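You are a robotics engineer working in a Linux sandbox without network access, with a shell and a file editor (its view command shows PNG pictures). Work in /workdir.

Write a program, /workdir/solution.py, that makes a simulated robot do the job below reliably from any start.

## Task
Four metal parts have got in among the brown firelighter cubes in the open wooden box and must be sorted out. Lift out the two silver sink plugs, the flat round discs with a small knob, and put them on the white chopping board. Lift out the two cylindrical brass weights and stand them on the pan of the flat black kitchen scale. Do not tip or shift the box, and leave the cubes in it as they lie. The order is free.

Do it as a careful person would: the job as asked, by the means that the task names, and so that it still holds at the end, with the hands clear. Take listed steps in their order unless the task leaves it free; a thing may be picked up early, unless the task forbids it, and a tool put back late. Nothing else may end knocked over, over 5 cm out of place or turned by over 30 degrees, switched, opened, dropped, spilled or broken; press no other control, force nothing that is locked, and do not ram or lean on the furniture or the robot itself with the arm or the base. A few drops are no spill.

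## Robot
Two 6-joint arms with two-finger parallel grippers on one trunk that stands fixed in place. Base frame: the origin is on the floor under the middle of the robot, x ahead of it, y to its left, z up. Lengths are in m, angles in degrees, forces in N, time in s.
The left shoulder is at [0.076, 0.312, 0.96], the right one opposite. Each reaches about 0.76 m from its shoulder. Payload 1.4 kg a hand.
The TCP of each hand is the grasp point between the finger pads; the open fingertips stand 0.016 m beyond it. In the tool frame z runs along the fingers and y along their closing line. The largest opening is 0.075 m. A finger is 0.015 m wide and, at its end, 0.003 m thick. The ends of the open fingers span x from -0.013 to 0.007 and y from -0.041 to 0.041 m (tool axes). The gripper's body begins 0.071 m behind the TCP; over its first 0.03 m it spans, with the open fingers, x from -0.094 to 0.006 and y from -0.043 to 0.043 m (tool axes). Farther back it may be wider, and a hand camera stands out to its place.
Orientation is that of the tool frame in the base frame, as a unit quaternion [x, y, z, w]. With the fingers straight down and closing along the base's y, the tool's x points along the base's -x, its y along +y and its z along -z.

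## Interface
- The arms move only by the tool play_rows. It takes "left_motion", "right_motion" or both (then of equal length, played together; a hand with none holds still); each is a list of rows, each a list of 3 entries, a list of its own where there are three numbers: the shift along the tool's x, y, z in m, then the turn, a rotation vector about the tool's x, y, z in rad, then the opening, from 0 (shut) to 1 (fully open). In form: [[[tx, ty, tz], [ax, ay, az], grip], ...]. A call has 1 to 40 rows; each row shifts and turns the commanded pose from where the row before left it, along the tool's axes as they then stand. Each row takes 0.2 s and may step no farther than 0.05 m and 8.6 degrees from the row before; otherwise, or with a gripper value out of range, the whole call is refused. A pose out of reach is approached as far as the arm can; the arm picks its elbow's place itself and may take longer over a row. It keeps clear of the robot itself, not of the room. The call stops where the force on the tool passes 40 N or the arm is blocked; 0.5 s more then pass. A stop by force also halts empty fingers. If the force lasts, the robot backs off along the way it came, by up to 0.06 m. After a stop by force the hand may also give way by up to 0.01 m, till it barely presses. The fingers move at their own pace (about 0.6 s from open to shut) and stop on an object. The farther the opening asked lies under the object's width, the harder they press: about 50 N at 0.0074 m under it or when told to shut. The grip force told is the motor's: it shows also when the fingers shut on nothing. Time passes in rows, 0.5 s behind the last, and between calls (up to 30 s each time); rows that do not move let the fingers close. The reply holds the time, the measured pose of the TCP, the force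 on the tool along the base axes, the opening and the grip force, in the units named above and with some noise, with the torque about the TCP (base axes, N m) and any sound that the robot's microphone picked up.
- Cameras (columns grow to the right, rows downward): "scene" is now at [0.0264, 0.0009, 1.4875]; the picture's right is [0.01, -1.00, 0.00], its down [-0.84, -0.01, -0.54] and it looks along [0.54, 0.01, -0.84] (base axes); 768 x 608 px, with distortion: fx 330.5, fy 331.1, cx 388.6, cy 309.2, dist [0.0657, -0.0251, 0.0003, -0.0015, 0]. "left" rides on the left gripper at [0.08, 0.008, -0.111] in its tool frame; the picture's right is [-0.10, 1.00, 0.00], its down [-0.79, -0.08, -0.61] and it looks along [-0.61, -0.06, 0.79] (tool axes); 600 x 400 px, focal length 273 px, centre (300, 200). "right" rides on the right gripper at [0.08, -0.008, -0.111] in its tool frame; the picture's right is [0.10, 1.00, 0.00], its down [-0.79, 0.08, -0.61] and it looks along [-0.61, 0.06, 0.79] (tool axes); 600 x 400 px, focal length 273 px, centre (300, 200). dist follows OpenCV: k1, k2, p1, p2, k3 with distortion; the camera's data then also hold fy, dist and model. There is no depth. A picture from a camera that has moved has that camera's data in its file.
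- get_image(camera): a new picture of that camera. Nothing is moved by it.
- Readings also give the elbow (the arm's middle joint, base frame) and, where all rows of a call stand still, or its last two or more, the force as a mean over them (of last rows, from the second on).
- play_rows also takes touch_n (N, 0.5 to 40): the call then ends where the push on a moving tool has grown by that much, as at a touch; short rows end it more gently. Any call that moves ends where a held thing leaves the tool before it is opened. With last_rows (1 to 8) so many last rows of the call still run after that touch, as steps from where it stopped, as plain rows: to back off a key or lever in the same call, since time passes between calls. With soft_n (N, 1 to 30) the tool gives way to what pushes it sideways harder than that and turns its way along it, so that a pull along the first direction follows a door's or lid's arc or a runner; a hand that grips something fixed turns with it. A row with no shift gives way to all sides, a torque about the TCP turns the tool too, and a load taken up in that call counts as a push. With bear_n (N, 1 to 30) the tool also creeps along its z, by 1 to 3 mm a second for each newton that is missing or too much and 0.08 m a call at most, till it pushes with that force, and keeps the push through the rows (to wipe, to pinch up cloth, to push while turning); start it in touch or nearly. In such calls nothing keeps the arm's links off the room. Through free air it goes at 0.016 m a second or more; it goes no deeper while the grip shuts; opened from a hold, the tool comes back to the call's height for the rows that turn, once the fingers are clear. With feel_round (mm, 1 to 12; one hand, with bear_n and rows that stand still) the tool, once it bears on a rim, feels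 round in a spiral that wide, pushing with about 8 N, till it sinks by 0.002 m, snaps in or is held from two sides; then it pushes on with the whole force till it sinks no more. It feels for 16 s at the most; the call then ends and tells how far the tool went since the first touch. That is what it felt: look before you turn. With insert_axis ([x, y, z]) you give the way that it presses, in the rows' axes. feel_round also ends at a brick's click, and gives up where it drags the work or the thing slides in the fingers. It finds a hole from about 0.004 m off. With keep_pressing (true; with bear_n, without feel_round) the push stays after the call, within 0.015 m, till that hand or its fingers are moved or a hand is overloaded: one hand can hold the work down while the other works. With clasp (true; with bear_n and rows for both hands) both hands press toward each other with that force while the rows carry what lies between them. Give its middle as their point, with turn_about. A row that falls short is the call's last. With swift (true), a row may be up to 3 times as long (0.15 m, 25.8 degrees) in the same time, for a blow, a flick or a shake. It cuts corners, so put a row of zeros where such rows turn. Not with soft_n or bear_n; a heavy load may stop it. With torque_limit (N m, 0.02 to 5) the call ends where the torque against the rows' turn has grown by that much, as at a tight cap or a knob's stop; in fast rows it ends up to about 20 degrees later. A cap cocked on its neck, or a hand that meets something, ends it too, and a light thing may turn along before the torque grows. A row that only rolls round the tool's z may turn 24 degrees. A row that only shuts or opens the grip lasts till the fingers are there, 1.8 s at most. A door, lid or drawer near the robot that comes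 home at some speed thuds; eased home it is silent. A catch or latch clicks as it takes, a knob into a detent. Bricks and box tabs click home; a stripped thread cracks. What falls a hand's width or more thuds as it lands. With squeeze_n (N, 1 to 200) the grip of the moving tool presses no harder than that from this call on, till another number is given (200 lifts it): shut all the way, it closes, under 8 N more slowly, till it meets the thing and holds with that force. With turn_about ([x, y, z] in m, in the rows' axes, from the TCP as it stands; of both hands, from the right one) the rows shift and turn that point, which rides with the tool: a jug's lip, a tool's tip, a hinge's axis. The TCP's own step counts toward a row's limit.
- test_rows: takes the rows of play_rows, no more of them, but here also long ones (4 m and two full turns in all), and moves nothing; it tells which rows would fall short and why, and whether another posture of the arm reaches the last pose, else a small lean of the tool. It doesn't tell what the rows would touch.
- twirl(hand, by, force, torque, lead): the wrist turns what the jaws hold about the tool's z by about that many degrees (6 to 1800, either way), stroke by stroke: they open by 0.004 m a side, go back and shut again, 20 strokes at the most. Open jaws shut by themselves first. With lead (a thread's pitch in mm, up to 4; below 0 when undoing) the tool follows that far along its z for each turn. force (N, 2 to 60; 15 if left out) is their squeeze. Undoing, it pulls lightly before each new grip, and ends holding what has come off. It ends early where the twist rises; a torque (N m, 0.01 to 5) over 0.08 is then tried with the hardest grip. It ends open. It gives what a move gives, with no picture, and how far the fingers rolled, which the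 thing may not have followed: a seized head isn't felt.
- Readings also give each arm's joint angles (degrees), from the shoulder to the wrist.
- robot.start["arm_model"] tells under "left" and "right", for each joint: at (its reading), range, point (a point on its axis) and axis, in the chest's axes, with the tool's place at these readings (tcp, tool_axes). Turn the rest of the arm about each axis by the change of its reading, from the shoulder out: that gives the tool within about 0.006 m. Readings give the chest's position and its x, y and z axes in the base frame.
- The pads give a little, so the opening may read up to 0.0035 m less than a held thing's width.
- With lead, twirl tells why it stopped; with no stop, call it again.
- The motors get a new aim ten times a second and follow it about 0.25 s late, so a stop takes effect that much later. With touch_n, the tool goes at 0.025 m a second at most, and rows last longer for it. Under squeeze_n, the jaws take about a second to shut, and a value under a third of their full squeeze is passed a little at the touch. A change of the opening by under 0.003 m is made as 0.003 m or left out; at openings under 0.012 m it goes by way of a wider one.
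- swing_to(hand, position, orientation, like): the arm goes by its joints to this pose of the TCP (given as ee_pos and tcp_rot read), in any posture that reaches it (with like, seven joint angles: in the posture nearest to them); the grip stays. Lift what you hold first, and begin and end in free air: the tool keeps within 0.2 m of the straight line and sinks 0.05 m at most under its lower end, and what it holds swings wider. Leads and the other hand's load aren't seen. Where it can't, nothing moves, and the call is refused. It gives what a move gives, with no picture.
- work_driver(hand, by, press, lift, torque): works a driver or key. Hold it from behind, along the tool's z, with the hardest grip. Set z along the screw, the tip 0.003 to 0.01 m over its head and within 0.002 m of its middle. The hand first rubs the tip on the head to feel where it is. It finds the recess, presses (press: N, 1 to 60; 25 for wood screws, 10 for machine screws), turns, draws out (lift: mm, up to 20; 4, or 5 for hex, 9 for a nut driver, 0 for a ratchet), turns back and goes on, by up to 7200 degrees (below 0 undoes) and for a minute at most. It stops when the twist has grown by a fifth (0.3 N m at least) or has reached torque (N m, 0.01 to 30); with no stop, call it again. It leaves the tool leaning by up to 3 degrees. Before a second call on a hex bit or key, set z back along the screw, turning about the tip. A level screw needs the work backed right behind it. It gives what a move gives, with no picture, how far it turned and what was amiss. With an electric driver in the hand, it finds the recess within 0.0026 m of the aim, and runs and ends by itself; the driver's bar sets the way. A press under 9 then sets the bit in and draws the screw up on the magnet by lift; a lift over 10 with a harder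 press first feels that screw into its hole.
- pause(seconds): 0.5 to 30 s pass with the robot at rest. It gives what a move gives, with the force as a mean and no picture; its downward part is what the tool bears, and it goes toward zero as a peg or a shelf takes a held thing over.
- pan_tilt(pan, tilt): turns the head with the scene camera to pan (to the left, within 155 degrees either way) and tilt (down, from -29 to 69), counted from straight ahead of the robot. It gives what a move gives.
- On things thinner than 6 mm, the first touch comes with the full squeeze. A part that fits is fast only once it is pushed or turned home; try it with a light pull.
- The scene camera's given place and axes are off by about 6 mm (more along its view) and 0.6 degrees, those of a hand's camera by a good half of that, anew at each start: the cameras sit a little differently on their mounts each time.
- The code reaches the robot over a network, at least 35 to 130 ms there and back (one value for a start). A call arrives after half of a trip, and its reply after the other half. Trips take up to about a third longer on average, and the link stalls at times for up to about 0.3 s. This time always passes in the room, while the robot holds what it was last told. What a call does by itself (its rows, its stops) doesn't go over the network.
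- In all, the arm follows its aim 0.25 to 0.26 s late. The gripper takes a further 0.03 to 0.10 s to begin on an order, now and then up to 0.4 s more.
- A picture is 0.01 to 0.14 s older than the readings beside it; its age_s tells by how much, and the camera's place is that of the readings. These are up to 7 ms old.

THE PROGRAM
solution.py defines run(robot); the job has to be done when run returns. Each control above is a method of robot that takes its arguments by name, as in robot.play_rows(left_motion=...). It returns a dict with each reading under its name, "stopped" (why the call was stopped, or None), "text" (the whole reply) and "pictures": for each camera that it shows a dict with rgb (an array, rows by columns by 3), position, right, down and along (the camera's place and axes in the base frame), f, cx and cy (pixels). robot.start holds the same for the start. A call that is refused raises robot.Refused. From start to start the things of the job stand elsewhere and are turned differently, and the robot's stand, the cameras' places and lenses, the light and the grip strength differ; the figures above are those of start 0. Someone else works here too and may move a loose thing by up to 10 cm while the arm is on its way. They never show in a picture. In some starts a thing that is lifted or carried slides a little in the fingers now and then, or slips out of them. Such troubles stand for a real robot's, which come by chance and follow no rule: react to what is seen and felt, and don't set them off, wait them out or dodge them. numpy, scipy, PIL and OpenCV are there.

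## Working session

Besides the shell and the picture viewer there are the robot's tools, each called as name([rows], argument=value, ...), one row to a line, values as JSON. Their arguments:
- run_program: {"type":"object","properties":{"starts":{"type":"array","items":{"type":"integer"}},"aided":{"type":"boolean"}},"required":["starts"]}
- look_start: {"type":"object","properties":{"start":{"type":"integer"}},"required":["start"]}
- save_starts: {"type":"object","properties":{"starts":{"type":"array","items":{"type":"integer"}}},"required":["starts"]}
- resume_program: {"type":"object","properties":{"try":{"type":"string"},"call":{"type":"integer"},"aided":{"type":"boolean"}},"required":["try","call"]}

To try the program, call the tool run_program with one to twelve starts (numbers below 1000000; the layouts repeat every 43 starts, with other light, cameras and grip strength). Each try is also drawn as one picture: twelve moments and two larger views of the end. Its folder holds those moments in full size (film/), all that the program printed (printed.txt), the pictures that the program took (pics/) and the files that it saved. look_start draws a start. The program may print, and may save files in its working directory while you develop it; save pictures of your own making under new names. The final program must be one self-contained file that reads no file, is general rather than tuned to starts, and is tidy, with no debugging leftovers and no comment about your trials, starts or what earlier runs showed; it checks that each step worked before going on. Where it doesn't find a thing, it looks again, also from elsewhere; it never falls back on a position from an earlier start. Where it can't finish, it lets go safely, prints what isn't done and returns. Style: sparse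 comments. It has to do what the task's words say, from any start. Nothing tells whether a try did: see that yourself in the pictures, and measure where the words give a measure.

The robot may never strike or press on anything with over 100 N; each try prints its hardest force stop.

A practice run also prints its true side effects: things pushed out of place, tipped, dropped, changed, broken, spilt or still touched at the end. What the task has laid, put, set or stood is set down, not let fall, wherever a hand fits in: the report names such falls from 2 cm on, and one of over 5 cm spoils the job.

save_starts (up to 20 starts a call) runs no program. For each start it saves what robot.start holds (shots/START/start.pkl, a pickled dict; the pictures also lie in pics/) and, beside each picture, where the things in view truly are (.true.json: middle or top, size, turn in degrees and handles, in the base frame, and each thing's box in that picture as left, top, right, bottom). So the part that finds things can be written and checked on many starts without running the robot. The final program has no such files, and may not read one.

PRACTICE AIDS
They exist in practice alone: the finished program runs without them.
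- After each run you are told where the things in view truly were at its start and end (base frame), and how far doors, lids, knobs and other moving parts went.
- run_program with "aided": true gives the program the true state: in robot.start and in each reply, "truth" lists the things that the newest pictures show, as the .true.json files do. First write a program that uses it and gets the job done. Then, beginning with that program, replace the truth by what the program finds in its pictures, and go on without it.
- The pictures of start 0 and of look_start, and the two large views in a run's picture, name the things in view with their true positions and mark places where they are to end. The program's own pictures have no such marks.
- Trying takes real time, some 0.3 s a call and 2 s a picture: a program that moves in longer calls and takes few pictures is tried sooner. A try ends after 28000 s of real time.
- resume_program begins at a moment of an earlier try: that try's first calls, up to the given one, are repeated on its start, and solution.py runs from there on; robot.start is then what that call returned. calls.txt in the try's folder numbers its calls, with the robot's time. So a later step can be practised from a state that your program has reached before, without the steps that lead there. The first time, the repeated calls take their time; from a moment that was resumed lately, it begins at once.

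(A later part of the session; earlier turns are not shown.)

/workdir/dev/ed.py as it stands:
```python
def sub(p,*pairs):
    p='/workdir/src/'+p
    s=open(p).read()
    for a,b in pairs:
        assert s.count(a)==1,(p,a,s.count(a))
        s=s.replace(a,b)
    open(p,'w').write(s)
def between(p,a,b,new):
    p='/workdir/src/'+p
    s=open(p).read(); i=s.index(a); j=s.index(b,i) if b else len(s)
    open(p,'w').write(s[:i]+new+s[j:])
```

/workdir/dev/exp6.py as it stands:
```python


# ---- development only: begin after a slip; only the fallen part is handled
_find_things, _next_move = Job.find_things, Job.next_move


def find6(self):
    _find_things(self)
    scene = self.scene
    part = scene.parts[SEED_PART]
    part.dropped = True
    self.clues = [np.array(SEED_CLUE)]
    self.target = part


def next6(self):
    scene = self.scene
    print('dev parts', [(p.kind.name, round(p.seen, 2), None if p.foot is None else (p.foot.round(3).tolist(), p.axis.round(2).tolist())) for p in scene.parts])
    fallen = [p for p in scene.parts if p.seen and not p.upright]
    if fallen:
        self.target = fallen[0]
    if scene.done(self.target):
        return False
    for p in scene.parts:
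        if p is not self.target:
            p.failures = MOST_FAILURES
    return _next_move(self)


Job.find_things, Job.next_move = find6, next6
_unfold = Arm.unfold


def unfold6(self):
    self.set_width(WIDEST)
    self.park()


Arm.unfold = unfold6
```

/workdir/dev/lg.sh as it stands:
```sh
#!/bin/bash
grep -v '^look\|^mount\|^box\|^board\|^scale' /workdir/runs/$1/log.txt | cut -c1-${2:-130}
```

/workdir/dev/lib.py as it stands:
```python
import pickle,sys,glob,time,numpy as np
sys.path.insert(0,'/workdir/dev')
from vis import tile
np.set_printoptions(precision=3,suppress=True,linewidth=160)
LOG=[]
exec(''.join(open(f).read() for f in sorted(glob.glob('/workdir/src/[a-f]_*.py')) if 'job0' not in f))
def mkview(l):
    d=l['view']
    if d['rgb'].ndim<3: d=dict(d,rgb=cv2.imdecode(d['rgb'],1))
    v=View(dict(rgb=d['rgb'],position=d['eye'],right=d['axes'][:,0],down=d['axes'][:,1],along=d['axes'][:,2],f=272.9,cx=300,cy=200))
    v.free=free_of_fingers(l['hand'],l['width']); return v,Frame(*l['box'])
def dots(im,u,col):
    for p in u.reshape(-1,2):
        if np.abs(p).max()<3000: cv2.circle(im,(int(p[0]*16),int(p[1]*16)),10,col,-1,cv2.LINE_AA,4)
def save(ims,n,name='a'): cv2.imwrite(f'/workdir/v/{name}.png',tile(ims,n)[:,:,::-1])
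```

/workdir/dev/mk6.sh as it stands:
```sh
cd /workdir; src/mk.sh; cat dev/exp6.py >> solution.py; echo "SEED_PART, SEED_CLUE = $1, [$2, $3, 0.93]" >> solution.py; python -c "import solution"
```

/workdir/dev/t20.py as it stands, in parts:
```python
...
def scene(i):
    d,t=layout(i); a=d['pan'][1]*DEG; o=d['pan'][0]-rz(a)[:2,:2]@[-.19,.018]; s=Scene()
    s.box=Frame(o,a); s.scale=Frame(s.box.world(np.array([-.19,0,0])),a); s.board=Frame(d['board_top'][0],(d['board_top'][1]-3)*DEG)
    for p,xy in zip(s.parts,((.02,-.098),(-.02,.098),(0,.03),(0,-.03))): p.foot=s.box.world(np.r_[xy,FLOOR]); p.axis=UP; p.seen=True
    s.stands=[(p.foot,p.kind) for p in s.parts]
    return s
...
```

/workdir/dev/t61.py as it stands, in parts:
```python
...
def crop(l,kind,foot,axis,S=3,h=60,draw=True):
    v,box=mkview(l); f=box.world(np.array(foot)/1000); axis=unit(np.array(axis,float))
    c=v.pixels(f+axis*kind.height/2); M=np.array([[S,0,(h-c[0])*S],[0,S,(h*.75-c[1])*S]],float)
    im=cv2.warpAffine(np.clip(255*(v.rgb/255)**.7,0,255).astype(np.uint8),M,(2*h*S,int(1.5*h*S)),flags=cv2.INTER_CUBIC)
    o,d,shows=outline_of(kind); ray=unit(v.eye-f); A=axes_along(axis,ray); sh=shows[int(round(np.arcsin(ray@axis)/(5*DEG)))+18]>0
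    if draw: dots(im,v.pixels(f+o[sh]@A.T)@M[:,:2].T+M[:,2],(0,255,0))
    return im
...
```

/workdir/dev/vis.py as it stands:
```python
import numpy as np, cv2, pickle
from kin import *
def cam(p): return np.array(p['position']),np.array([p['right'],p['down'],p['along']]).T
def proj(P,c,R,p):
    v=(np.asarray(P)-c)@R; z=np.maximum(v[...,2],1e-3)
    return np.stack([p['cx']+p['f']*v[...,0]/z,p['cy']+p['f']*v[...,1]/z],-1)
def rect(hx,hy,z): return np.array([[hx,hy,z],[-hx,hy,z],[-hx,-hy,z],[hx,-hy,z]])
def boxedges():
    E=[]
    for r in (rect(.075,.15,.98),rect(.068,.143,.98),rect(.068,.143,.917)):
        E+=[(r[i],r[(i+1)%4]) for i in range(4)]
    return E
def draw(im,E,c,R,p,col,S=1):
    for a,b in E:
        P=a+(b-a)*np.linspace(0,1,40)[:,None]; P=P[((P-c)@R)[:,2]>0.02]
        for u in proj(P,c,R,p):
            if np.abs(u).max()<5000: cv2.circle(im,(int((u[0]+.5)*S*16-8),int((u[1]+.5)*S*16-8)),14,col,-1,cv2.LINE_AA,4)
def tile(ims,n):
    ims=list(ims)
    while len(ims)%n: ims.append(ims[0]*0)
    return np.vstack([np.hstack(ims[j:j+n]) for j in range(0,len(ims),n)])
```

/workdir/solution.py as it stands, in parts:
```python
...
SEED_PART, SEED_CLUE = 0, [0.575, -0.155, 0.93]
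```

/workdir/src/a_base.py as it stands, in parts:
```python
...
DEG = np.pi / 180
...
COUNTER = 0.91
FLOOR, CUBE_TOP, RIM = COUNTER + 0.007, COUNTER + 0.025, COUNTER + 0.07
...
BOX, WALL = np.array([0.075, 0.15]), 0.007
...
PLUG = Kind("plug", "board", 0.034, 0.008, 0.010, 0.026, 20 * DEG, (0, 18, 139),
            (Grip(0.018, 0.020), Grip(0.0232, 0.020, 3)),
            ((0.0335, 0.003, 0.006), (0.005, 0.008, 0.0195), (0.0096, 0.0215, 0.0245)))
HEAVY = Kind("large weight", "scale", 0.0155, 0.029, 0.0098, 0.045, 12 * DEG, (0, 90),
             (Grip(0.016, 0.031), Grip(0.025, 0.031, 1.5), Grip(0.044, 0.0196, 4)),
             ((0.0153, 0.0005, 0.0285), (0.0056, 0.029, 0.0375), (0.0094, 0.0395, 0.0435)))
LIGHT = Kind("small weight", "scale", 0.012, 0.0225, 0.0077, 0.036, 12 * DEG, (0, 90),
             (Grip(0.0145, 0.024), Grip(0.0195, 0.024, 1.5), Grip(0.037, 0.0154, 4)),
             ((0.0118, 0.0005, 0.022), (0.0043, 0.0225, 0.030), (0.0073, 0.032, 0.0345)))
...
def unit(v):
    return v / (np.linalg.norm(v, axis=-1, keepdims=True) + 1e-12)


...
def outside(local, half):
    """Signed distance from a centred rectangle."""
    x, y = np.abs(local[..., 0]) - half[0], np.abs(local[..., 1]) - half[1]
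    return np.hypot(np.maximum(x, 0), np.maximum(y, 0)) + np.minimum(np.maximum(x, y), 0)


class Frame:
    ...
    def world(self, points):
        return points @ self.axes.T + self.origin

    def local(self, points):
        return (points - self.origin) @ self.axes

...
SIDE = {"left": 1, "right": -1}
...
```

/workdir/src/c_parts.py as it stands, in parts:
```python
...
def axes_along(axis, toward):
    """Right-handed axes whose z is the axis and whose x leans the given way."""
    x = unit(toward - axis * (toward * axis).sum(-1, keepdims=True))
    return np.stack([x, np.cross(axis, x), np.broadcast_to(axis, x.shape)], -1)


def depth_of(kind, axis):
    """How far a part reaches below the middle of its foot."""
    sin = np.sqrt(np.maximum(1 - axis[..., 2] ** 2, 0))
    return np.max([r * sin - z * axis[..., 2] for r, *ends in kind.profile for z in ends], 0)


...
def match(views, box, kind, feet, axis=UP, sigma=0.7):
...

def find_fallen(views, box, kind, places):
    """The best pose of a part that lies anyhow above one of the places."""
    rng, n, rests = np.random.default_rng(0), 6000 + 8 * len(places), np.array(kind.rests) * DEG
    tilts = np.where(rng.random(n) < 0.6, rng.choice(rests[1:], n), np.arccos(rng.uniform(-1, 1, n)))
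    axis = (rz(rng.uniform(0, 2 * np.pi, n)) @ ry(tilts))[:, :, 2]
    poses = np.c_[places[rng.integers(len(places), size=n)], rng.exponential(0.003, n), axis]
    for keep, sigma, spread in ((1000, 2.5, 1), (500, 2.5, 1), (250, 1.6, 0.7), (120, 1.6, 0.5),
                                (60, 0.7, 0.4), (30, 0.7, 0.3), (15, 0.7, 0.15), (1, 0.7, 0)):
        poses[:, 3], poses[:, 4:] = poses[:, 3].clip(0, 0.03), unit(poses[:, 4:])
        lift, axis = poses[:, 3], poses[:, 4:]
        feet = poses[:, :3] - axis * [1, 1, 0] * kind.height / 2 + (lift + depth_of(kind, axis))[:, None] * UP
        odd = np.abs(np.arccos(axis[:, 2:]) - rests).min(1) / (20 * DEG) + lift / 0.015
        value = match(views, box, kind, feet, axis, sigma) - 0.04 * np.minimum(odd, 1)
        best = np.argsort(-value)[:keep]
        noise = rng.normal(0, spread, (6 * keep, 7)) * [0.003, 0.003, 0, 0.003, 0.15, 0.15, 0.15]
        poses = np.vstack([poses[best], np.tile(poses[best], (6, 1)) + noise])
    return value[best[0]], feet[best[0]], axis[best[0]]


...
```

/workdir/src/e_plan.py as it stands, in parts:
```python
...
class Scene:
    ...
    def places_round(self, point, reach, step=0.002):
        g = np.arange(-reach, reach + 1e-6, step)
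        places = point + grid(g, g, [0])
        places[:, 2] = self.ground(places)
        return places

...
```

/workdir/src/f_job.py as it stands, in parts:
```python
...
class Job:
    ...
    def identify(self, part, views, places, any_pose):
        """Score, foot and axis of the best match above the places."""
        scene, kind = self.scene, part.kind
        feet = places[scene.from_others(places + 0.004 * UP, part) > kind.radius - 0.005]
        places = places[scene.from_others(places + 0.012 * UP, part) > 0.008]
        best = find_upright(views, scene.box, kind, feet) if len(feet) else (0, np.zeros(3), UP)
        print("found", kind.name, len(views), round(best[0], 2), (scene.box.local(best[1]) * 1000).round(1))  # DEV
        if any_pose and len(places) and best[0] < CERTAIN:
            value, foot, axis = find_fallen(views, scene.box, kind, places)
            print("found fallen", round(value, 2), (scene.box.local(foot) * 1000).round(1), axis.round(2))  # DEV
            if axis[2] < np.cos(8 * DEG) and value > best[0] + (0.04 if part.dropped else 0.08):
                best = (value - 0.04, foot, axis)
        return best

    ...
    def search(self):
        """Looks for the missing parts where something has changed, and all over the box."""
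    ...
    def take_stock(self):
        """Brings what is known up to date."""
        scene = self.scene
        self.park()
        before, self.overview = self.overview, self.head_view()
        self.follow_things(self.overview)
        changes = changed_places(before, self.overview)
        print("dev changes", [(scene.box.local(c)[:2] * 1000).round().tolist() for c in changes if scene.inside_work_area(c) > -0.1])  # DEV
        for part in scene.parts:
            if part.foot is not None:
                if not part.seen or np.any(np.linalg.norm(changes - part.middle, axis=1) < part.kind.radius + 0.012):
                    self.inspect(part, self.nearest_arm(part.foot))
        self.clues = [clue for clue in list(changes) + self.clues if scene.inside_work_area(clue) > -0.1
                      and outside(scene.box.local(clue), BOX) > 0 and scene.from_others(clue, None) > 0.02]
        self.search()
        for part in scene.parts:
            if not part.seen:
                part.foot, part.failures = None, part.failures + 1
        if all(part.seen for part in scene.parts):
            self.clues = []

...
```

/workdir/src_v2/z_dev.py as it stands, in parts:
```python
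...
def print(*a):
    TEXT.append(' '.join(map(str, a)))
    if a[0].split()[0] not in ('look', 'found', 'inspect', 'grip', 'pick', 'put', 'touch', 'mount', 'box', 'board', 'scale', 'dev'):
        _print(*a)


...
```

resume_program(try="033_start61", call=56)

```text
start 61: the program ran to its end; ended at 312 s after 121 calls; force stops 0; side effects: sink drain2 plug tipped; sink drain2 plug was dropped, not set down; plug was let fall 7 cm into its place; picture: runs/037_start61/film.png
truly, at the start (base frame, m): plug middle [0.52, 0.118, 0.93], turned 90.0 degrees; chopping board top [0.706, -0.286, 0.919], turned -81.0 degrees; plug middle [0.56, -0.078, 0.93], turned 90.0 degrees; two hundred gram weight middle [0.54, -0.01, 0.94], turned 90.0 degrees; kitchen scale pan top [0.73, 0.002, 0.928], turned 180.0 degrees; hundred gram weight middle [0.54, 0.05, 0.935], turned 90.0 degrees; firelighter cube middle [0.585, 0.12, 0.926], turned 90.0 degrees; kindling box middle [0.54, 0.02, 0.945], turned -180.0 degrees; firelighter cube middle [0.585, 0.05, 0.926], turned 90.0 degrees; island chest top drawer middle [0.66, -0.166, 0.785], slid to 0.0 (shut 0.0, open 0.44); chopping board middle [0.706, -0.286, 0.914], turned -84.0 degrees; kitchen scale tare button middle [0.675, 0.106, 0.929], slid to -0.0 (shut 0.0, open 0.002); island chest second drawer middle [0.66, -0.166, 0.655], slid to 0.0 (shut 0.0, open 0.44)
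truly, at the end (base frame, m): plug middle [0.608, -0.35, 0.932], turned 68.0 degrees; chopping board top [0.706, -0.286, 0.919], turned -81.0 degrees; plug middle [0.57, -0.164, 0.927], turned 169.0 degrees; two hundred gram weight middle [0.54, -0.01, 0.94], turned 90.0 degrees; kitchen scale pan top [0.73, 0.002, 0.928], turned 180.0 degrees; hundred gram weight middle [0.54, 0.05, 0.935], turned 90.0 degrees
truly, parts that move: island chest top drawer slides from 0 (shut) to 440 (open) mm: 0 at the start, 0 to 0 on the way, 0 at the end; kitchen scale tare button slides from 0 (shut) to 2 (open) mm: -0 at the start, -0 to -0 on the way, -0 at the end; island chest second drawer slides from 0 (shut) to 440 (open) mm: 0 at the start, 0 to 0 on the way, 0 at the end; island chest third drawer slides from 0 (shut) to 440 (open) mm: 0 at the start, 0 to 0 on the way, 0 at the end
Not done: a plug is not on the board.
Not done: a large weight is not on the scale.
Not done: a small weight is not on the scale.
```

```bash
cd /workdir; bash dev/lg.sh 037_start61 260 | grep -v "^dev park" | head -40
```

```text
dev changes []
found plug 3 0.07 [  29.7 -201.   919. ]
found fallen 0.14 [  42.9 -143.2  950.1] [ 0.23  0.89 -0.4 ]
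found plug 3 0.07 [  29.7 -201.   919. ]
found fallen 0.11 [  22.5 -175.4  937.4] [ 0.12 -0.66 -0.75]
found large weight 3 0.11 [  65.3 -137.7  917. ]
found fallen 0.12 [  47.1 -147.2  933.3] [ 0.88  0.47 -0.03]
found small weight 3 0.08 [ -11.2 -142.7  917. ]
found fallen 0.1 [   3.4 -188.   922.6] [ 1.   -0.09 -0.04]
found plug 6 0.16 [-20.  97. 917.]
found fallen 0.17 [-21.6  97.3 917.7] [ 0.11 -0.02  0.99]
found plug 6 0.07 [ -4.  30. 917.]
found fallen 0.09 [ 54.  121.1 945.2] [-0.71 -0.07 -0.7 ]
found large weight 6 0.26 [ 5.00e-01 -2.95e+01  9.17e+02]
found small weight 6 0.22 [  1.  30. 917.]
dev parts [('plug', np.float64(0.16), ([0.527, 0.122, 0.917], [0.0, 0.0, 1.0])), ('plug', 0.0, None), ('large weight', np.float64(0.26), ([0.547, -0.004, 0.917], [0.0, 0.0, 1.0])), ('small weight', np.float64(0.22), ([0.548, 0.055, 0.917], [0.0, 0.0, 1.0]))]
found plug 3 0.13 [-20.   95.5 917. ]
found fallen 0.13 [-24.3  89.4 925. ] [ 0.04 -0.32  0.95]
pick plug right (0.018, 0) 36 9.9 11 [ 0.  -1.5  0. ]
grip [ 0.3 -1.   0.2] 0.0204 [0.2 2.6 1.4]
put right 36 38.2 11 [ 0.611 -0.342  0.919  0.     0.     1.   ]
touch [ 2.6 -0.3 10.6] 12.3
dev changes [[51.0, -355.0], [-9.0, 89.0]]
found plug 1 0.19 [  64.6 -369.5  919. ]
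found plug 3 0.07 [  65.3 -145.2  917. ]
found fallen 0.11 [  -6.  -169.2  936.7] [ 0.58  0.27 -0.77]
found plug 6 0.05 [ 27.5 -68.  917. ]
found fallen 0.08 [-53.3 -16.3 943.2] [ 0.16 -0.6  -0.78]
dev parts [('plug', np.float64(0.19), ([0.609, -0.345, 0.919], [0.0, 0.0, 1.0])), ('plug', 0.0, None), ('large weight', np.float64(0.26), ([0.547, -0.004, 0.917], [0.0, 0.0, 1.0])), ('small weight', np.float64(0.22), ([0.548, 0.055, 0.917], [0.0, 0.0, 1.0]))]
Not done: a plug is not on the board.
Not done: a large weight is not on the scale.
Not done: a small weight is not on the scale.
```

```bash
cd /workdir; cat dev/t61.py; cat dev/fb.py | head -60; ls runs/037_start61/pics | head -30
```

```text
from lib import *
# crops round a part pose: run, looks, kind, foot(local mm), axis
def crop(l,kind,foot,axis,S=3,h=60,draw=True):
    v,box=mkview(l); f=box.world(np.array(foot)/1000); axis=unit(np.array(axis,float))
    c=v.pixels(f+axis*kind.height/2); M=np.array([[S,0,(h-c[0])*S],[0,S,(h*.75-c[1])*S]],float)
    im=cv2.warpAffine(np.clip(255*(v.rgb/255)**.7,0,255).astype(np.uint8),M,(2*h*S,int(1.5*h*S)),flags=cv2.INTER_CUBIC)
    o,d,shows=outline_of(kind); ray=unit(v.eye-f); A=axes_along(axis,ray); sh=shows[int(round(np.arcsin(ray@axis)/(5*DEG)))+18]>0
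    if draw: dots(im,v.pixels(f+o[sh]@A.T)@M[:,:2].T+M[:,2],(0,255,0))
    return im
if __name__=='__main__':
    L=[l for l in pickle.load(open(f'/workdir/runs/{sys.argv[1]}/log.pkl','rb'))['looks'] if l['hand'] in SIDE]
    kind=eval(sys.argv[2]); ims=[]
    for looks,foot,axis in eval(sys.argv[3]):
        ims+=[crop(L[i],kind,foot,axis) for i in looks]
    save(ims,3)
import lib
from lib import *
K={k.name:k for k in (PLUG,HEAVY,LIGHT)}
C=pickle.load(open('fallen.pkl','rb')); U,E=pickle.load(open('upright.pkl','rb'))
import t20
for c in C:
    tb=t20.scene(int(c['tag'][5:])%43).box; box=Frame(*c['looks'][0]['box']); dy=(box.yaw-tb.yaw+np.pi/2)%np.pi-np.pi/2
    c['centre']=box.origin+rz(dy)@(c['centre']-tb.origin)
class S0(Scene):
    def __init__(s,box,z): s.box=box; s.z=z
    def ground(s,p): return np.where(outside(s.box.local(p),BOX)<0,FLOOR,s.z)
def ground_of(c,box):
    low=c['centre'][2]-(0.017 if c['kind']=='plug' and c['tilt']>60 else 0.013 if c['kind']=='plug' else K[c['kind']].radius)
    return min((COUNTER,BOARD_TOP,SCALE_TOP),key=lambda z:abs(z-low)+(z>low+0.002))
def one(c,off=(0.006,-0.005,0)):
    vb=[mkview(l) for l in c['looks']]; views=[v for v,_ in vb]; box=vb[0][1]; kind=K[c['kind']]
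    places=S0(box,ground_of(c,box)).places_round(c['centre']+off,0.02)
    val,foot,axis=lib.find_fallen(views,box,kind,places)
    return val,(foot+axis*kind.height/2-c['centre'])*1000,np.arccos(axis[2])/DEG,foot,axis
def bench(cases,name,show=False):
    R=[one(c) for c in cases]
    e=np.array([np.linalg.norm(r[1]) for r in R]); t=np.array([abs(r[2]-c['tilt']) for r,c in zip(R,cases)]); v=np.array([r[0] for r in R])
    if show:
        for c,r in zip(cases,R): print('  ',c['tag'],c['kind'][:5],len(c['looks']),c['tilt'],f'{r[2]:.0f} v{r[0]:.2f}',r[1].round(0))
    print(f'{name:28s} n{len(R)} err med {np.median(e):.1f} >4: {(e>4).sum()} >8: {(e>8).sum()} | tilt med {np.median(t):.0f} >10: {(t>10).sum()} >40: {(t>40).sum()} | v {np.percentile(v,10):.2f}/{np.median(v):.2f}/{v.max():.2f}',flush=True)
UP_=[dict(u,looks=u['looks'][3*(i%2):][:3]) for i,u in enumerate([u for u in U if u['kind']=='plug' and len(u['looks'])==6][::3])]
E=[e for e in E if e['tag'] not in('start73','start75')]
if __name__=='__main__':
    t=time.time(); bench(C,'fallen',True); print(time.time()-t); bench(UP_,'upright plugs'); bench(E,'empty',True)
077_scene.json
077_scene.png
078_scene.json
078_scene.png
081_right.json
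081_right.png
084_right.json
084_right.png
086_right.json
086_right.png
091_left.json
091_left.png
093_left.json
093_left.png
096_left.json
096_left.png
101_right.json
101_right.png
103_right.json
103_right.png
105_right.json
105_right.png
109_right.json
109_right.png
111_right.json
111_right.png
113_right.json
113_right.png
119_right.json
119_right.png
```

```bash
cd /workdir/dev; cat lib.py | head -40; python t61.py 037_start61 PLUG "[((0,1,2),(22.5,-175.4,937.4),(0.12,-0.66,-0.75)),((0,1,2),(42.9,-143.2,950.1),(0.23,0.89,-0.4))]"; ls -t /workdir/v | head -2
```

```text
import pickle,sys,glob,time,numpy as np
sys.path.insert(0,'/workdir/dev')
from vis import tile
np.set_printoptions(precision=3,suppress=True,linewidth=160)
LOG=[]
exec(''.join(open(f).read() for f in sorted(glob.glob('/workdir/src/[a-f]_*.py')) if 'job0' not in f))
def mkview(l):
    d=l['view']
    if d['rgb'].ndim<3: d=dict(d,rgb=cv2.imdecode(d['rgb'],1))
    v=View(dict(rgb=d['rgb'],position=d['eye'],right=d['axes'][:,0],down=d['axes'][:,1],along=d['axes'][:,2],f=272.9,cx=300,cy=200))
    v.free=free_of_fingers(l['hand'],l['width']); return v,Frame(*l['box'])
def dots(im,u,col):
    for p in u.reshape(-1,2):
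        if np.abs(p).max()<3000: cv2.circle(im,(int(p[0]*16),int(p[1]*16)),10,col,-1,cv2.LINE_AA,4)
def save(ims,n,name='a'): cv2.imwrite(f'/workdir/v/{name}.png',tile(ims,n)[:,:,::-1])
a.png
b.png
```

View /workdir/v/a.png

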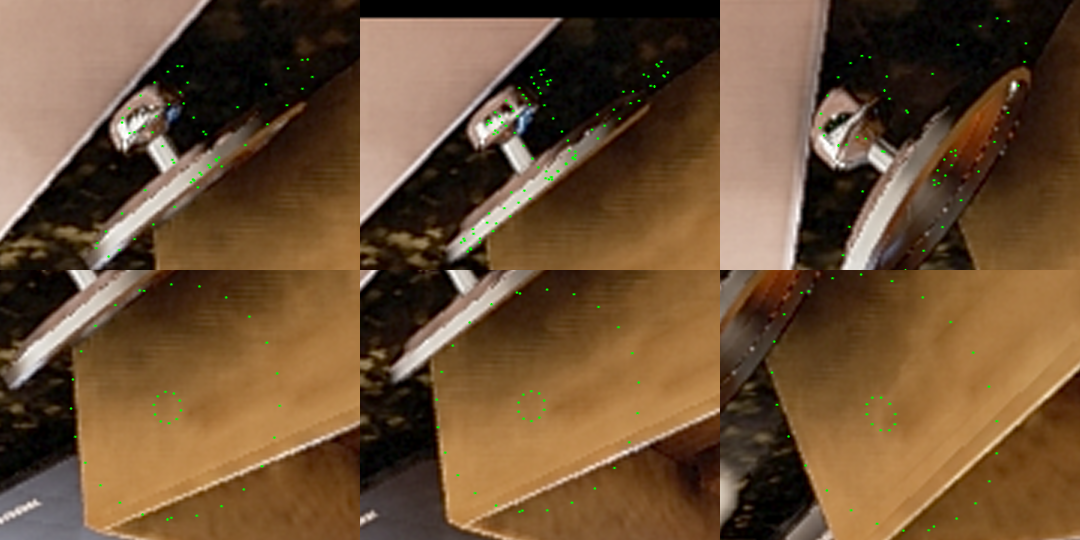

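```bash
cd /workdir/dev; cp ../src/c_parts.py /tmp/c_parts_before.py; (timeout 500 python fb.py 2>&1 | grep -v "^found\|^box\|^board\|^scale" | tail -45) 
```

```text
   start13 large 4 90 89 v0.24 [-2.  1.  1.]
   start13 plug 2 123 139 v0.31 [-2.  3.  1.]
   start13 plug 2 138 136 v0.08 [ 3. -6.  1.]
   start14 small 6 90 90 v0.19 [-1. -0. -0.]
   start15 plug 6 98 107 v0.28 [ 4.  0. -3.]
   start15 plug 6 97 106 v0.25 [ 5.  1. -1.]
   start15 small 4 90 89 v0.20 [-2.  3.  1.]
   start16 small 5 90 90 v0.16 [-1.  0. -0.]
   start16 plug 2 139 142 v0.12 [ 2. -0. -1.]
   start17 plug 6 20 20 v0.26 [ 1. -1. -2.]
   start17 small 6 90 90 v0.17 [13. -7.  0.]
   start20 large 6 90 90 v0.24 [-1. -1.  0.]
   start20 plug 4 139 138 v0.13 [5. 0. 1.]
   start21 plug 6 139 141 v0.20 [-0.  0.  1.]
   start21 small 5 90 87 v0.21 [-1. -1.  1.]
   start23 small 6 90 89 v0.17 [ 2. -0.  0.]
   start23 plug 4 12 1 v0.11 [-2.  2. -0.]
   start73 plug 3 22 24 v0.39 [ 1. -2. -1.]
   start73 plug 3 22 22 v0.24 [ 2.  2. -1.]
   start73 plug 3 22 22 v0.17 [-0. -0.  1.]
   start73 plug 3 22 19 v0.40 [ 1. -2. -1.]
   start73 plug 6 22 21 v0.32 [-0. -2. -1.]
   start61 plug 3 139 138 v0.13 [-3. -1.  0.]
   start61 plug 3 139 140 v0.10 [ 1.  2. -0.]
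fallen                       n24 err med 2.5 >4: 5 >8: 1 | tilt med 1 >10: 2 >40: 0 | v 0.11/0.20/0.40
48.15478587150574
upright plugs                n15 err med 3.1 >4: 6 >8: 4 | tilt med 4 >10: 6 >40: 1 | v 0.12/0.19/0.34
   start58 large 3 0 95 v0.09 [31. 12. -6.]
   start61 plug 3 0 144 v0.09 [-19.   2.   3.]
   start61 plug 3 0 15 v0.04 [-15.  -4.   5.]
   start64 small 3 0 89 v0.07 [-0. -0. -6.]
   start70 large 3 0 90 v0.07 [22.  2. -7.]
empty                        n5 err med 19.6 >4: 5 >8: 4 | tilt med 90 >10: 5 >40: 4 | v 0.05/0.07/0.09
```

```bash
cd /workdir; python - <<'E'
import sys; sys.path.insert(0,'dev')
from ed import *
sub('c_parts.py',('''def find_fallen(views''','''def into_wall(box, kind, feet, axis):
    """How deep a part's body would reach into the box's wall."""
    turns = np.arange(12) * 30 * DEG
    ring = kind.radius * np.c_[np.cos(turns), np.sin(turns), 0 * turns]
    middle = feet + axis * kind.shoulder / 2
    points = middle[:, None] + ring @ np.swapaxes(axes_along(axis, np.array([0.6, 0.8, 0.01])), 1, 2)
    side = np.sign(outside(box.local(middle), BOX - WALL / 2))[:, None]
    return np.minimum(WALL / 2 - side * outside(box.local(points), BOX - WALL / 2), RIM - points[..., 2]).max(1)


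def find_fallen(views'''),
("""        value = match(views, box, kind, feet, axis, sigma) - 0.04 * np.minimum(odd, 1)
""","""        value = match(views, box, kind, feet, axis, sigma) - 0.04 * np.minimum(odd, 1)
        value -= 15 * np.maximum(into_wall(box, kind, feet, axis) - 0.004, 0)
"""))
E
cd dev; (timeout 550 python fb.py 2>&1 | grep -v "^found\|^box\|^board\|^scale" | tail -45 | grep "plug\|fallen\|empty\| 3 0 ")
cat > t63.py <<'E'
from lib import *
import lib
L=[l for l in pickle.load(open(f'/workdir/runs/037_start61/log.pkl','rb'))['looks'] if l['hand'] in SIDE]
vb=[mkview(l) for l in L[:3]]; box=vb[0][1]
class S0(Scene):
    def __init__(s,box,z): s.box=box; s.z=z
    def ground(s,p): return np.where(outside(s.box.local(p),BOX)<0,FLOOR,s.z)
pl=S0(box,COUNTER).places_round(np.array([0.575,-0.155,0.93]),0.04)
for k in (PLUG,HEAVY,LIGHT):
    v,f,a=find_fallen([v for v,_ in vb],box,k,pl); print(k.name,round(v,2),(box.local(f)*1000).round(1),a.round(2))
E
python t63.py
```

```text
   start13 plug 2 123 139 v0.31 [-2.  3.  1.]
   start13 plug 2 138 136 v0.08 [ 3. -6.  1.]
   start15 plug 6 98 107 v0.28 [ 4.  1. -2.]
   start15 plug 6 97 105 v0.24 [ 5.  1. -1.]
   start16 plug 2 139 142 v0.12 [ 2. -0. -1.]
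   start17 plug 6 20 20 v0.26 [ 1. -1. -2.]
   start20 plug 4 139 138 v0.13 [5. 0. 1.]
   start21 plug 6 139 140 v0.20 [ 0. -0.  1.]
   start23 plug 4 12 1 v0.11 [-2.  2. -0.]
   start73 plug 3 22 20 v0.39 [ 0. -1. -0.]
   start73 plug 3 22 23 v0.24 [-0.  1.  1.]
   start73 plug 3 22 19 v0.17 [-1. -1.  1.]
   start73 plug 3 22 19 v0.40 [ 0. -1. -1.]
   start73 plug 6 22 21 v0.32 [ 0. -1. -2.]
   start61 plug 3 139 139 v0.13 [-3. -1. -0.]
   start61 plug 3 139 139 v0.10 [ 0.  1. -1.]
fallen                       n24 err med 2.4 >4: 5 >8: 1 | tilt med 1 >10: 2 >40: 0 | v 0.11/0.20/0.40
upright plugs                n15 err med 2.4 >4: 6 >8: 4 | tilt med 4 >10: 6 >40: 1 | v 0.12/0.20/0.34
   start58 large 3 0 95 v0.09 [31. 12. -6.]
   start61 plug 3 0 137 v0.10 [-21.   1.   5.]
   start61 plug 3 0 15 v0.04 [-15.  -4.   5.]
   start64 small 3 0 89 v0.07 [-0. -0. -6.]
   start70 large 3 0 90 v0.07 [22.  2. -7.]
empty                        n5 err med 21.8 >4: 5 >8: 4 | tilt med 90 >10: 5 >40: 4 | v 0.05/0.07/0.10
plug 0.1 [  35.4 -180.4  936.9] [-0.07 -0.67 -0.74]
large weight 0.1 [ -10.4 -191.   928.9] [ 0.97  0.22 -0.13]
small weight 0.11 [   2.9 -188.6  923.3] [ 0.97  0.24 -0.07]
```

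```bash
cd /workdir; python - <<'E'
import sys; sys.path.insert(0,'dev')
from ed import *
sub('f_job.py',("""            if axis[2] < np.cos(8 * DEG) and value > best[0] + (0.04 if part.dropped else 0.08):
                best = (value - 0.04, foot, axis)
""","""            doubt = 0.0 if part.dropped and outside(scene.box.local(foot), BOX) > 0 else 0.04  # cubes mislead
            if axis[2] < np.cos(8 * DEG) and value > best[0] + doubt + (0.01 if part.dropped else 0.04):
                best = (value - doubt, foot, axis)
"""))
s=open('dev/exp6.py').read()
s=s.replace("""    part = scene.parts[SEED_PART]
    part.dropped = True
    self.clues = [np.array(SEED_CLUE)]
""","""    self.search()
    part = [p for p in scene.parts if not p.seen][0]
    part.dropped = True
    self.clues = [np.array(SEED_CLUE)]
""")
open('dev/exp6.py','w').write(s)
E
sh dev/mk6.sh 0 0.565 -0.16
```

```text
(no output)
```

resume_program(try="033_start61", call=56)

```text
start 61: the program ran to its end; ended at 433 s after 147 calls; force stops 0; side effects: sink drain2 plug tipped; sink drain2 plug was dropped, not set down; plug was let fall 7 cm into its place; picture: runs/038_start61/film.png
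truly, at the start (base frame, m): plug middle [0.52, 0.118, 0.93], turned 90.0 degrees; chopping board top [0.706, -0.286, 0.919], turned -81.0 degrees; plug middle [0.56, -0.078, 0.93], turned 90.0 degrees; two hundred gram weight middle [0.54, -0.01, 0.94], turned 90.0 degrees; kitchen scale pan top [0.73, 0.002, 0.928], turned 180.0 degrees; hundred gram weight middle [0.54, 0.05, 0.935], turned 90.0 degrees; firelighter cube middle [0.585, 0.12, 0.926], turned 90.0 degrees; kindling box middle [0.54, 0.02, 0.945], turned -180.0 degrees; firelighter cube middle [0.585, 0.05, 0.926], turned 90.0 degrees; island chest top drawer middle [0.66, -0.166, 0.785], slid to 0.0 (shut 0.0, open 0.44); chopping board middle [0.706, -0.286, 0.914], turned -84.0 degrees; kitchen scale tare button middle [0.675, 0.106, 0.929], slid to -0.0 (shut 0.0, open 0.002); island chest second drawer middle [0.66, -0.166, 0.655], slid to 0.0 (shut 0.0, open 0.44)
truly, at the end (base frame, m): plug middle [0.52, 0.118, 0.93], turned 90.0 degrees; chopping board top [0.706, -0.286, 0.919], turned -81.0 degrees; plug middle [0.57, -0.164, 0.927], turned 169.0 degrees; two hundred gram weight middle [0.54, -0.01, 0.94], turned 90.0 degrees; kitchen scale pan top [0.73, 0.002, 0.928], turned 180.0 degrees; hundred gram weight middle [0.54, 0.05, 0.935], turned 90.0 degrees
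truly, parts that move: island chest top drawer slides from 0 (shut) to 440 (open) mm: 0 at the start, 0 to 0 on the way, 0 at the end; kitchen scale tare button slides from 0 (shut) to 2 (open) mm: -0 at the start, -0 to -0 on the way, -0 at the end; island chest second drawer slides from 0 (shut) to 440 (open) mm: 0 at the start, 0 to 0 on the way, 0 at the end
The plug has to be tried again: it is no longer where it was.
Not done: a plug is not on the board.
Not done: a plug is not on the board.
Not done: a large weight is not on the scale.
Not done: a small weight is not on the scale.
```

```bash
cd /workdir; bash dev/lg.sh 038_start61 200 | grep -v "^dev park" | head -50; grep "^look" runs/038_start61/log.txt | head -30
```

```text
found plug 6 0.15 [-19.5  97.  917. ]
found fallen 0.14 [-20.5  98.2 916.9] [ 0.07 -0.05  1.  ]
found plug 6 0.07 [ -4.  31. 917.]
found fallen 0.08 [ -8.5 -37.4 944.6] [-0.23 -0.62 -0.75]
found large weight 6 0.25 [ -0.  -29.5 917. ]
found small weight 6 0.19 [5.00e-01 2.90e+01 9.17e+02]
dev changes []
found plug 3 0.07 [   1.1 -165.   910. ]
found fallen 0.1 [  22.1 -179.   937.1] [ 0.42 -0.5  -0.76]
found plug 6 0.04 [-44.    5.5 917. ]
found fallen 0.07 [-39.6  -6.  944.8] [-0.01  0.65 -0.76]
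dev parts [('plug', np.float64(0.15), ([0.528, 0.122, 0.917], [0.0, 0.0, 1.0])), ('plug', np.float64(0.1), ([0.568, -0.154, 0.937], [0.42, -0.5, -0.76])), ('large weight', np.float64(0.25), ([0.547, -
found plug 3 0.08 [   7.2 -200.6  919. ]
found fallen 0.09 [  16.2 -180.6  945. ] [ 0.28 -0.56 -0.78]
The plug has to be tried again: it is no longer where it was.
dev changes []
found plug 3 0.06 [   9.2 -200.6  919. ]
found fallen 0.1 [  32.6 -169.7  936.6] [ 0.03 -0.66 -0.75]
found plug 6 0.04 [-44.   8. 917.]
found fallen 0.06 [ 14.7 -41.8 924.4] [ 0.09 -0.29  0.95]
dev parts [('plug', np.float64(0.15), ([0.528, 0.122, 0.917], [0.0, 0.0, 1.0])), ('plug', 0, None), ('large weight', np.float64(0.25), ([0.547, -0.004, 0.917], [0.0, 0.0, 1.0])), ('small weight', np.f
dev changes []
found plug 6 0.06 [-42.5   4.  917. ]
found fallen 0.08 [-22.  -30.  918.2] [-0.08  0.1   0.99]
dev parts [('plug', np.float64(0.15), ([0.528, 0.122, 0.917], [0.0, 0.0, 1.0])), ('plug', 0, None), ('large weight', np.float64(0.25), ([0.547, -0.004, 0.917], [0.0, 0.0, 1.0])), ('small weight', np.f
dev changes []
found plug 6 0.04 [ 17.  -72.5 917. ]
found fallen 0.07 [  1.1 -82.2 944.1] [ 0.64  0.22 -0.73]
dev parts [('plug', np.float64(0.15), ([0.528, 0.122, 0.917], [0.0, 0.0, 1.0])), ('plug', 0, None), ('large weight', np.float64(0.25), ([0.547, -0.004, 0.917], [0.0, 0.0, 1.0])), ('small weight', np.f
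dev changes []
found plug 6 0.05 [ 38.  44. 917.]
found fallen 0.07 [-23.  -27.1 924.9] [-0.28  0.13  0.95]
dev parts [('plug', np.float64(0.15), ([0.528, 0.122, 0.917], [0.0, 0.0, 1.0])), ('plug', 0, None), ('large weight', np.float64(0.25), ([0.547, -0.004, 0.917], [0.0, 0.0, 1.0])), ('small weight', np.f
dev changes []
found plug 6 0.05 [ 28.  -75.5 917. ]
found fallen 0.07 [  -2.4 -114.7  943.4] [ 0.57  0.32 -0.76]
dev parts [('plug', np.float64(0.15), ([0.528, 0.122, 0.917], [0.0, 0.0, 1.0])), ('plug', 0, None), ('large weight', np.float64(0.25), ([0.547, -0.004, 0.917], [0.0, 0.0, 1.0])), ('small weight', np.f
Not done: a plug is not on the board.
Not done: a plug is not on the board.
Not done: a large weight is not on the scale.
Not done: a small weight is not on the scale.
look left 1 0.97 226 1.1 [-1.3  0.1  1.2] [ 1.1 10.6  5.7]
look left 1 0.93 207 1.2 [-0.1 -0.1 -0.1] [-0.2 -1.  -2.2]
look left 4 0.79 172 1.5 [ 0.4  0.2 -0.3] [ 0.2 -1.4 -0.8]
look right 4 0.99 235 2.5 [-1.   3.2 -2.3] [ 12.4  10.3 -13.2]
look right 1 0.98 233 1.7 [-0.4 -0.4 -0.3] [ 0.6 -1.7  1.7]
look right 1 0.87 200 1.5 [0.  0.2 0.3] [-1.7  0.7 -0.5]
look right 1 0.92 219 0.6 [-0.1  0.1 -0. ] [ 0.9 -0.3 -0.5]
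look right 1 0.97 261 2.6 [ 0.2 -0.   0.1] [-1.   2.3  1.2]
look right 1 0.93 193 2.0 [ 0.2 -0.1 -0.2] [ 1.7 -1.2 -0.3]
look left 1 0.91 217 0.8 [-0.1 -0.   0.1] [-0.2  0.3 -0.1]
look left 1 1.0 244 1.3 [-0.  -0.2 -0.1] [ 1.1  0.5 -0.2]
look left 1 0.88 182 1.5 [-0.  -0.1 -0.1] [-0.4 -2.   0.9]
look right 1 0.97 225 2.0 [-0.  -0.1 -0.2] [ 2.5 -0.8  0.2]
look right 1 0.87 146 1.1 [-0.   0.1  0.2] [-0.6 -0.2  0.5]
look right 1 0.97 223 1.4 [0.1 0.1 0.1] [-1.3  0.8 -0.3]
look right 1 0.95 241 1.5 [-0.1 -0.1  0.1] [0.  1.6 0.7]
look right 1 0.91 252 0.9 [ 0.2 -0.1  0. ] [ 0.2 -0.3  0.4]
look right 1 0.91 237 0.9 [ 0.   0.  -0.1] [ 0.5 -0.8 -0.2]
look right 1 0.92 262 2.4 [ 0.2 -0.1 -0.3] [ 0.9 -1.2  0.4]
look right 1 0.96 213 1.8 [-0.2 -0.1  0.2] [-1.2 -0.3 -0.1]
look right 1 0.91 265 0.9 [ 0.1  0.  -0. ] [-0.2  0.5  0.8]
look left 1 0.97 217 1.3 [-0.   0.1  0.1] [ 0.   1.2 -1.2]
look left 1 0.97 205 0.7 [ 0.   0.  -0.1] [ 0.9 -0.1  0.1]
look left 1 0.92 175 1.2 [-0.2 -0.1  0. ] [-1.5  0.2 -2.2]
look right 1 0.95 234 1.7 [-0.3  0.1  0.1] [-0.5  0.7 -0.9]
look right 1 0.99 239 1.6 [0.  0.1 0.1] [-0.2  1.6  0.1]
look right 1 1.0 200 1.6 [-0.1  0.2  0.2] [-0.9  0.7 -0.7]
look left 1 0.95 223 0.8 [ 0.  -0.1  0. ] [0.3 0.5 0.3]
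look left 1 0.94 206 1.0 [-0.2  0.1 -0.1] [ 0.1 -0.4  0.1]
look left 1 0.94 163 1.2 [-0.   0.1 -0.1] [ 0.5 -1.  -0.3]
```

```bash
cd /workdir/dev; cat > t63.py <<'E'
from lib import *
from t61 import crop
L=[l for l in pickle.load(open(f'/workdir/runs/038_start61/log.pkl','rb'))['looks'] if l['hand'] in SIDE]
ids=[6,7,8,15,16,17,18,19,20]
vb=[mkview(L[i]) for i in ids]; box=vb[0][1]
class S0(Scene):
    def __init__(s,box,z): s.box=box; s.z=z
    def ground(s,p): return np.where(outside(s.box.local(p),BOX)<0,FLOOR,s.z)
pl=S0(box,COUNTER).places_round(box.world(np.array([0.03,-0.184,0.93])),0.01)
v,f,a=find_fallen([v for v,_ in vb],box,PLUG,pl); print(round(v,2),(box.local(f)*1000).round(1),a.round(2))
for (w,_) in vb: print(unit(w.eye-f).round(2), round(np.linalg.norm(w.eye-f),3), round(np.arcsin(unit(w.eye-f)@a)/DEG), match([w],box,PLUG,f[None],a).round(2))
save([crop(L[i],PLUG,box.local(f)*1000,a,S=2,h=85) for i in ids],3)
E
python t63.py
```

```text
0.09 [  24.5 -178.1  935.9] [ 0.31 -0.55 -0.78]
[-0.83 -0.18  0.53] 0.241 -35 [0.08]
[-0.72 -0.19  0.66] 0.265 -39 [0.11]
[-0.87 -0.3   0.4 ] 0.269 -25 [0.05]
[-0.74 -0.16  0.65] 0.249 -40 [0.15]
[-0.73 -0.44  0.53] 0.283 -23 [0.01]
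[-0.72 -0.43  0.55] 0.272 -24 [0.02]
[-0.84 -0.38  0.4 ] 0.286 -21 [0.02]
[-0.8  -0.09  0.59] 0.248 -41 [0.14]
[-0.39 -0.78  0.49] 0.282 -4 [0.05]
```

View /workdir/v/a.png

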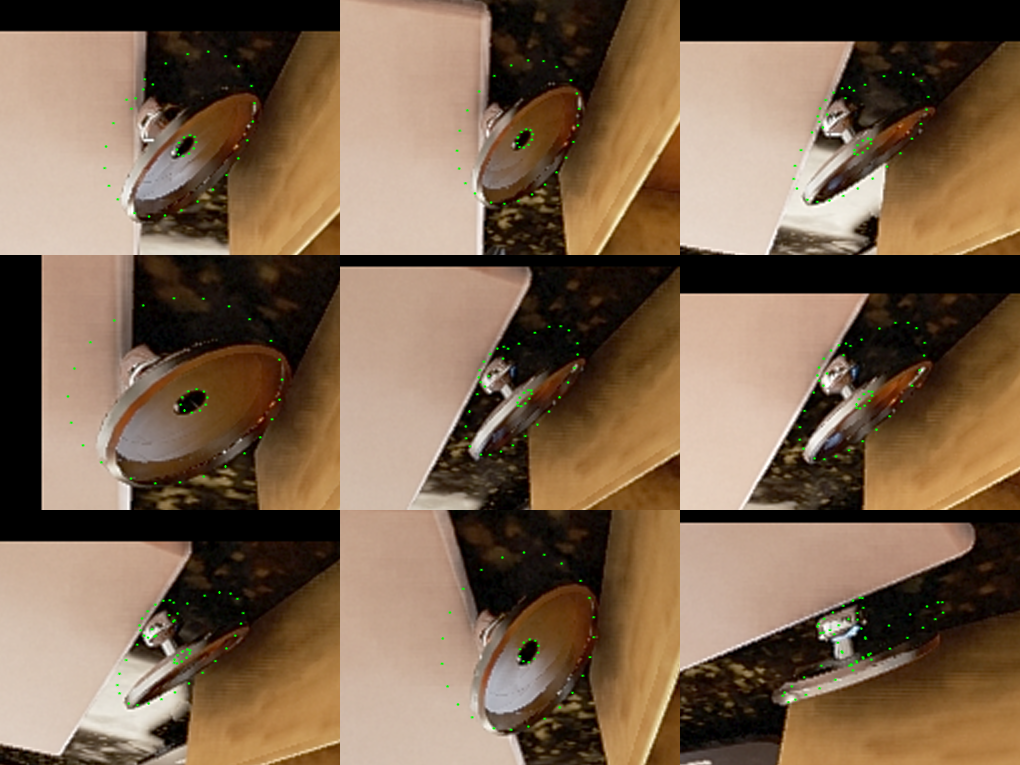

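```bash
cd /workdir/dev; cat > t64.py <<'E'
from lib import *
from t61 import crop
from scipy.optimize import minimize
L=[l for l in pickle.load(open(f'/workdir/runs/038_start61/log.pkl','rb'))['looks'] if l['hand'] in SIDE]
ids=[6,7,8,15,16,17,18,19,20]
vb=[mkview(L[i]) for i in ids]; box=vb[0][1]; views=[v for v,_ in vb]
rng=np.random.default_rng(0)
P=np.r_[box.world(np.array([31,-173,936.7])/1000),0,-0.66,-0.75][None]
for sp,sg in ((1,2.5),(1,1.6),(.7,1.6),(.5,.7),(.3,.7),(.2,.7),(.1,.7)):
    P=np.vstack([P,P[rng.integers(len(P),size=1500)]+rng.normal(0,sp,(1500,6))*[.003,.003,.003,.12,.12,.12]]); P[:,3:]=unit(P[:,3:])
    v=match(views,box,PLUG,P[:,:3],P[:,3:],sg); P=P[np.argsort(-v)[:30]]
    print(round(v.max(),3),(box.local(P[0,:3])*1000).round(1),P[0,3:].round(2))
f,a=P[0,:3],P[0,3:]
print(into_wall(box,PLUG,f[None],a[None]), f[2]-depth_of(PLUG,a))
for w in views: print(round(np.arcsin(unit(w.eye-f)@a)/DEG), match([w],box,PLUG,f[None],a).round(2))
save([crop(L[i],PLUG,box.local(f)*1000,a,S=2,h=85) for i in ids],3)
E
python t64.py
```

```text
0.071 [  32.1 -169.   936.7] [ 0.16 -0.62 -0.77]
0.082 [  29.7 -171.7  939.8] [ 0.1  -0.57 -0.81]
0.085 [  32.1 -169.8  937.5] [ 0.13 -0.6  -0.79]
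0.092 [  32.8 -170.2  937.4] [ 0.12 -0.6  -0.79]
0.096 [  31.9 -170.5  939. ] [ 0.11 -0.58 -0.81]
0.1 [  36.3 -168.7  935. ] [ 0.13 -0.6  -0.79]
0.101 [  36.9 -168.6  934.6] [ 0.12 -0.6  -0.79]
[0.006] 0.9093463244086324
-23 [0.1]
-28 [0.08]
-13 [0.07]
-28 [0.1]
-13 [0.05]
-14 [0.05]
-10 [0.06]
-28 [0.12]
2 [0.04]
```

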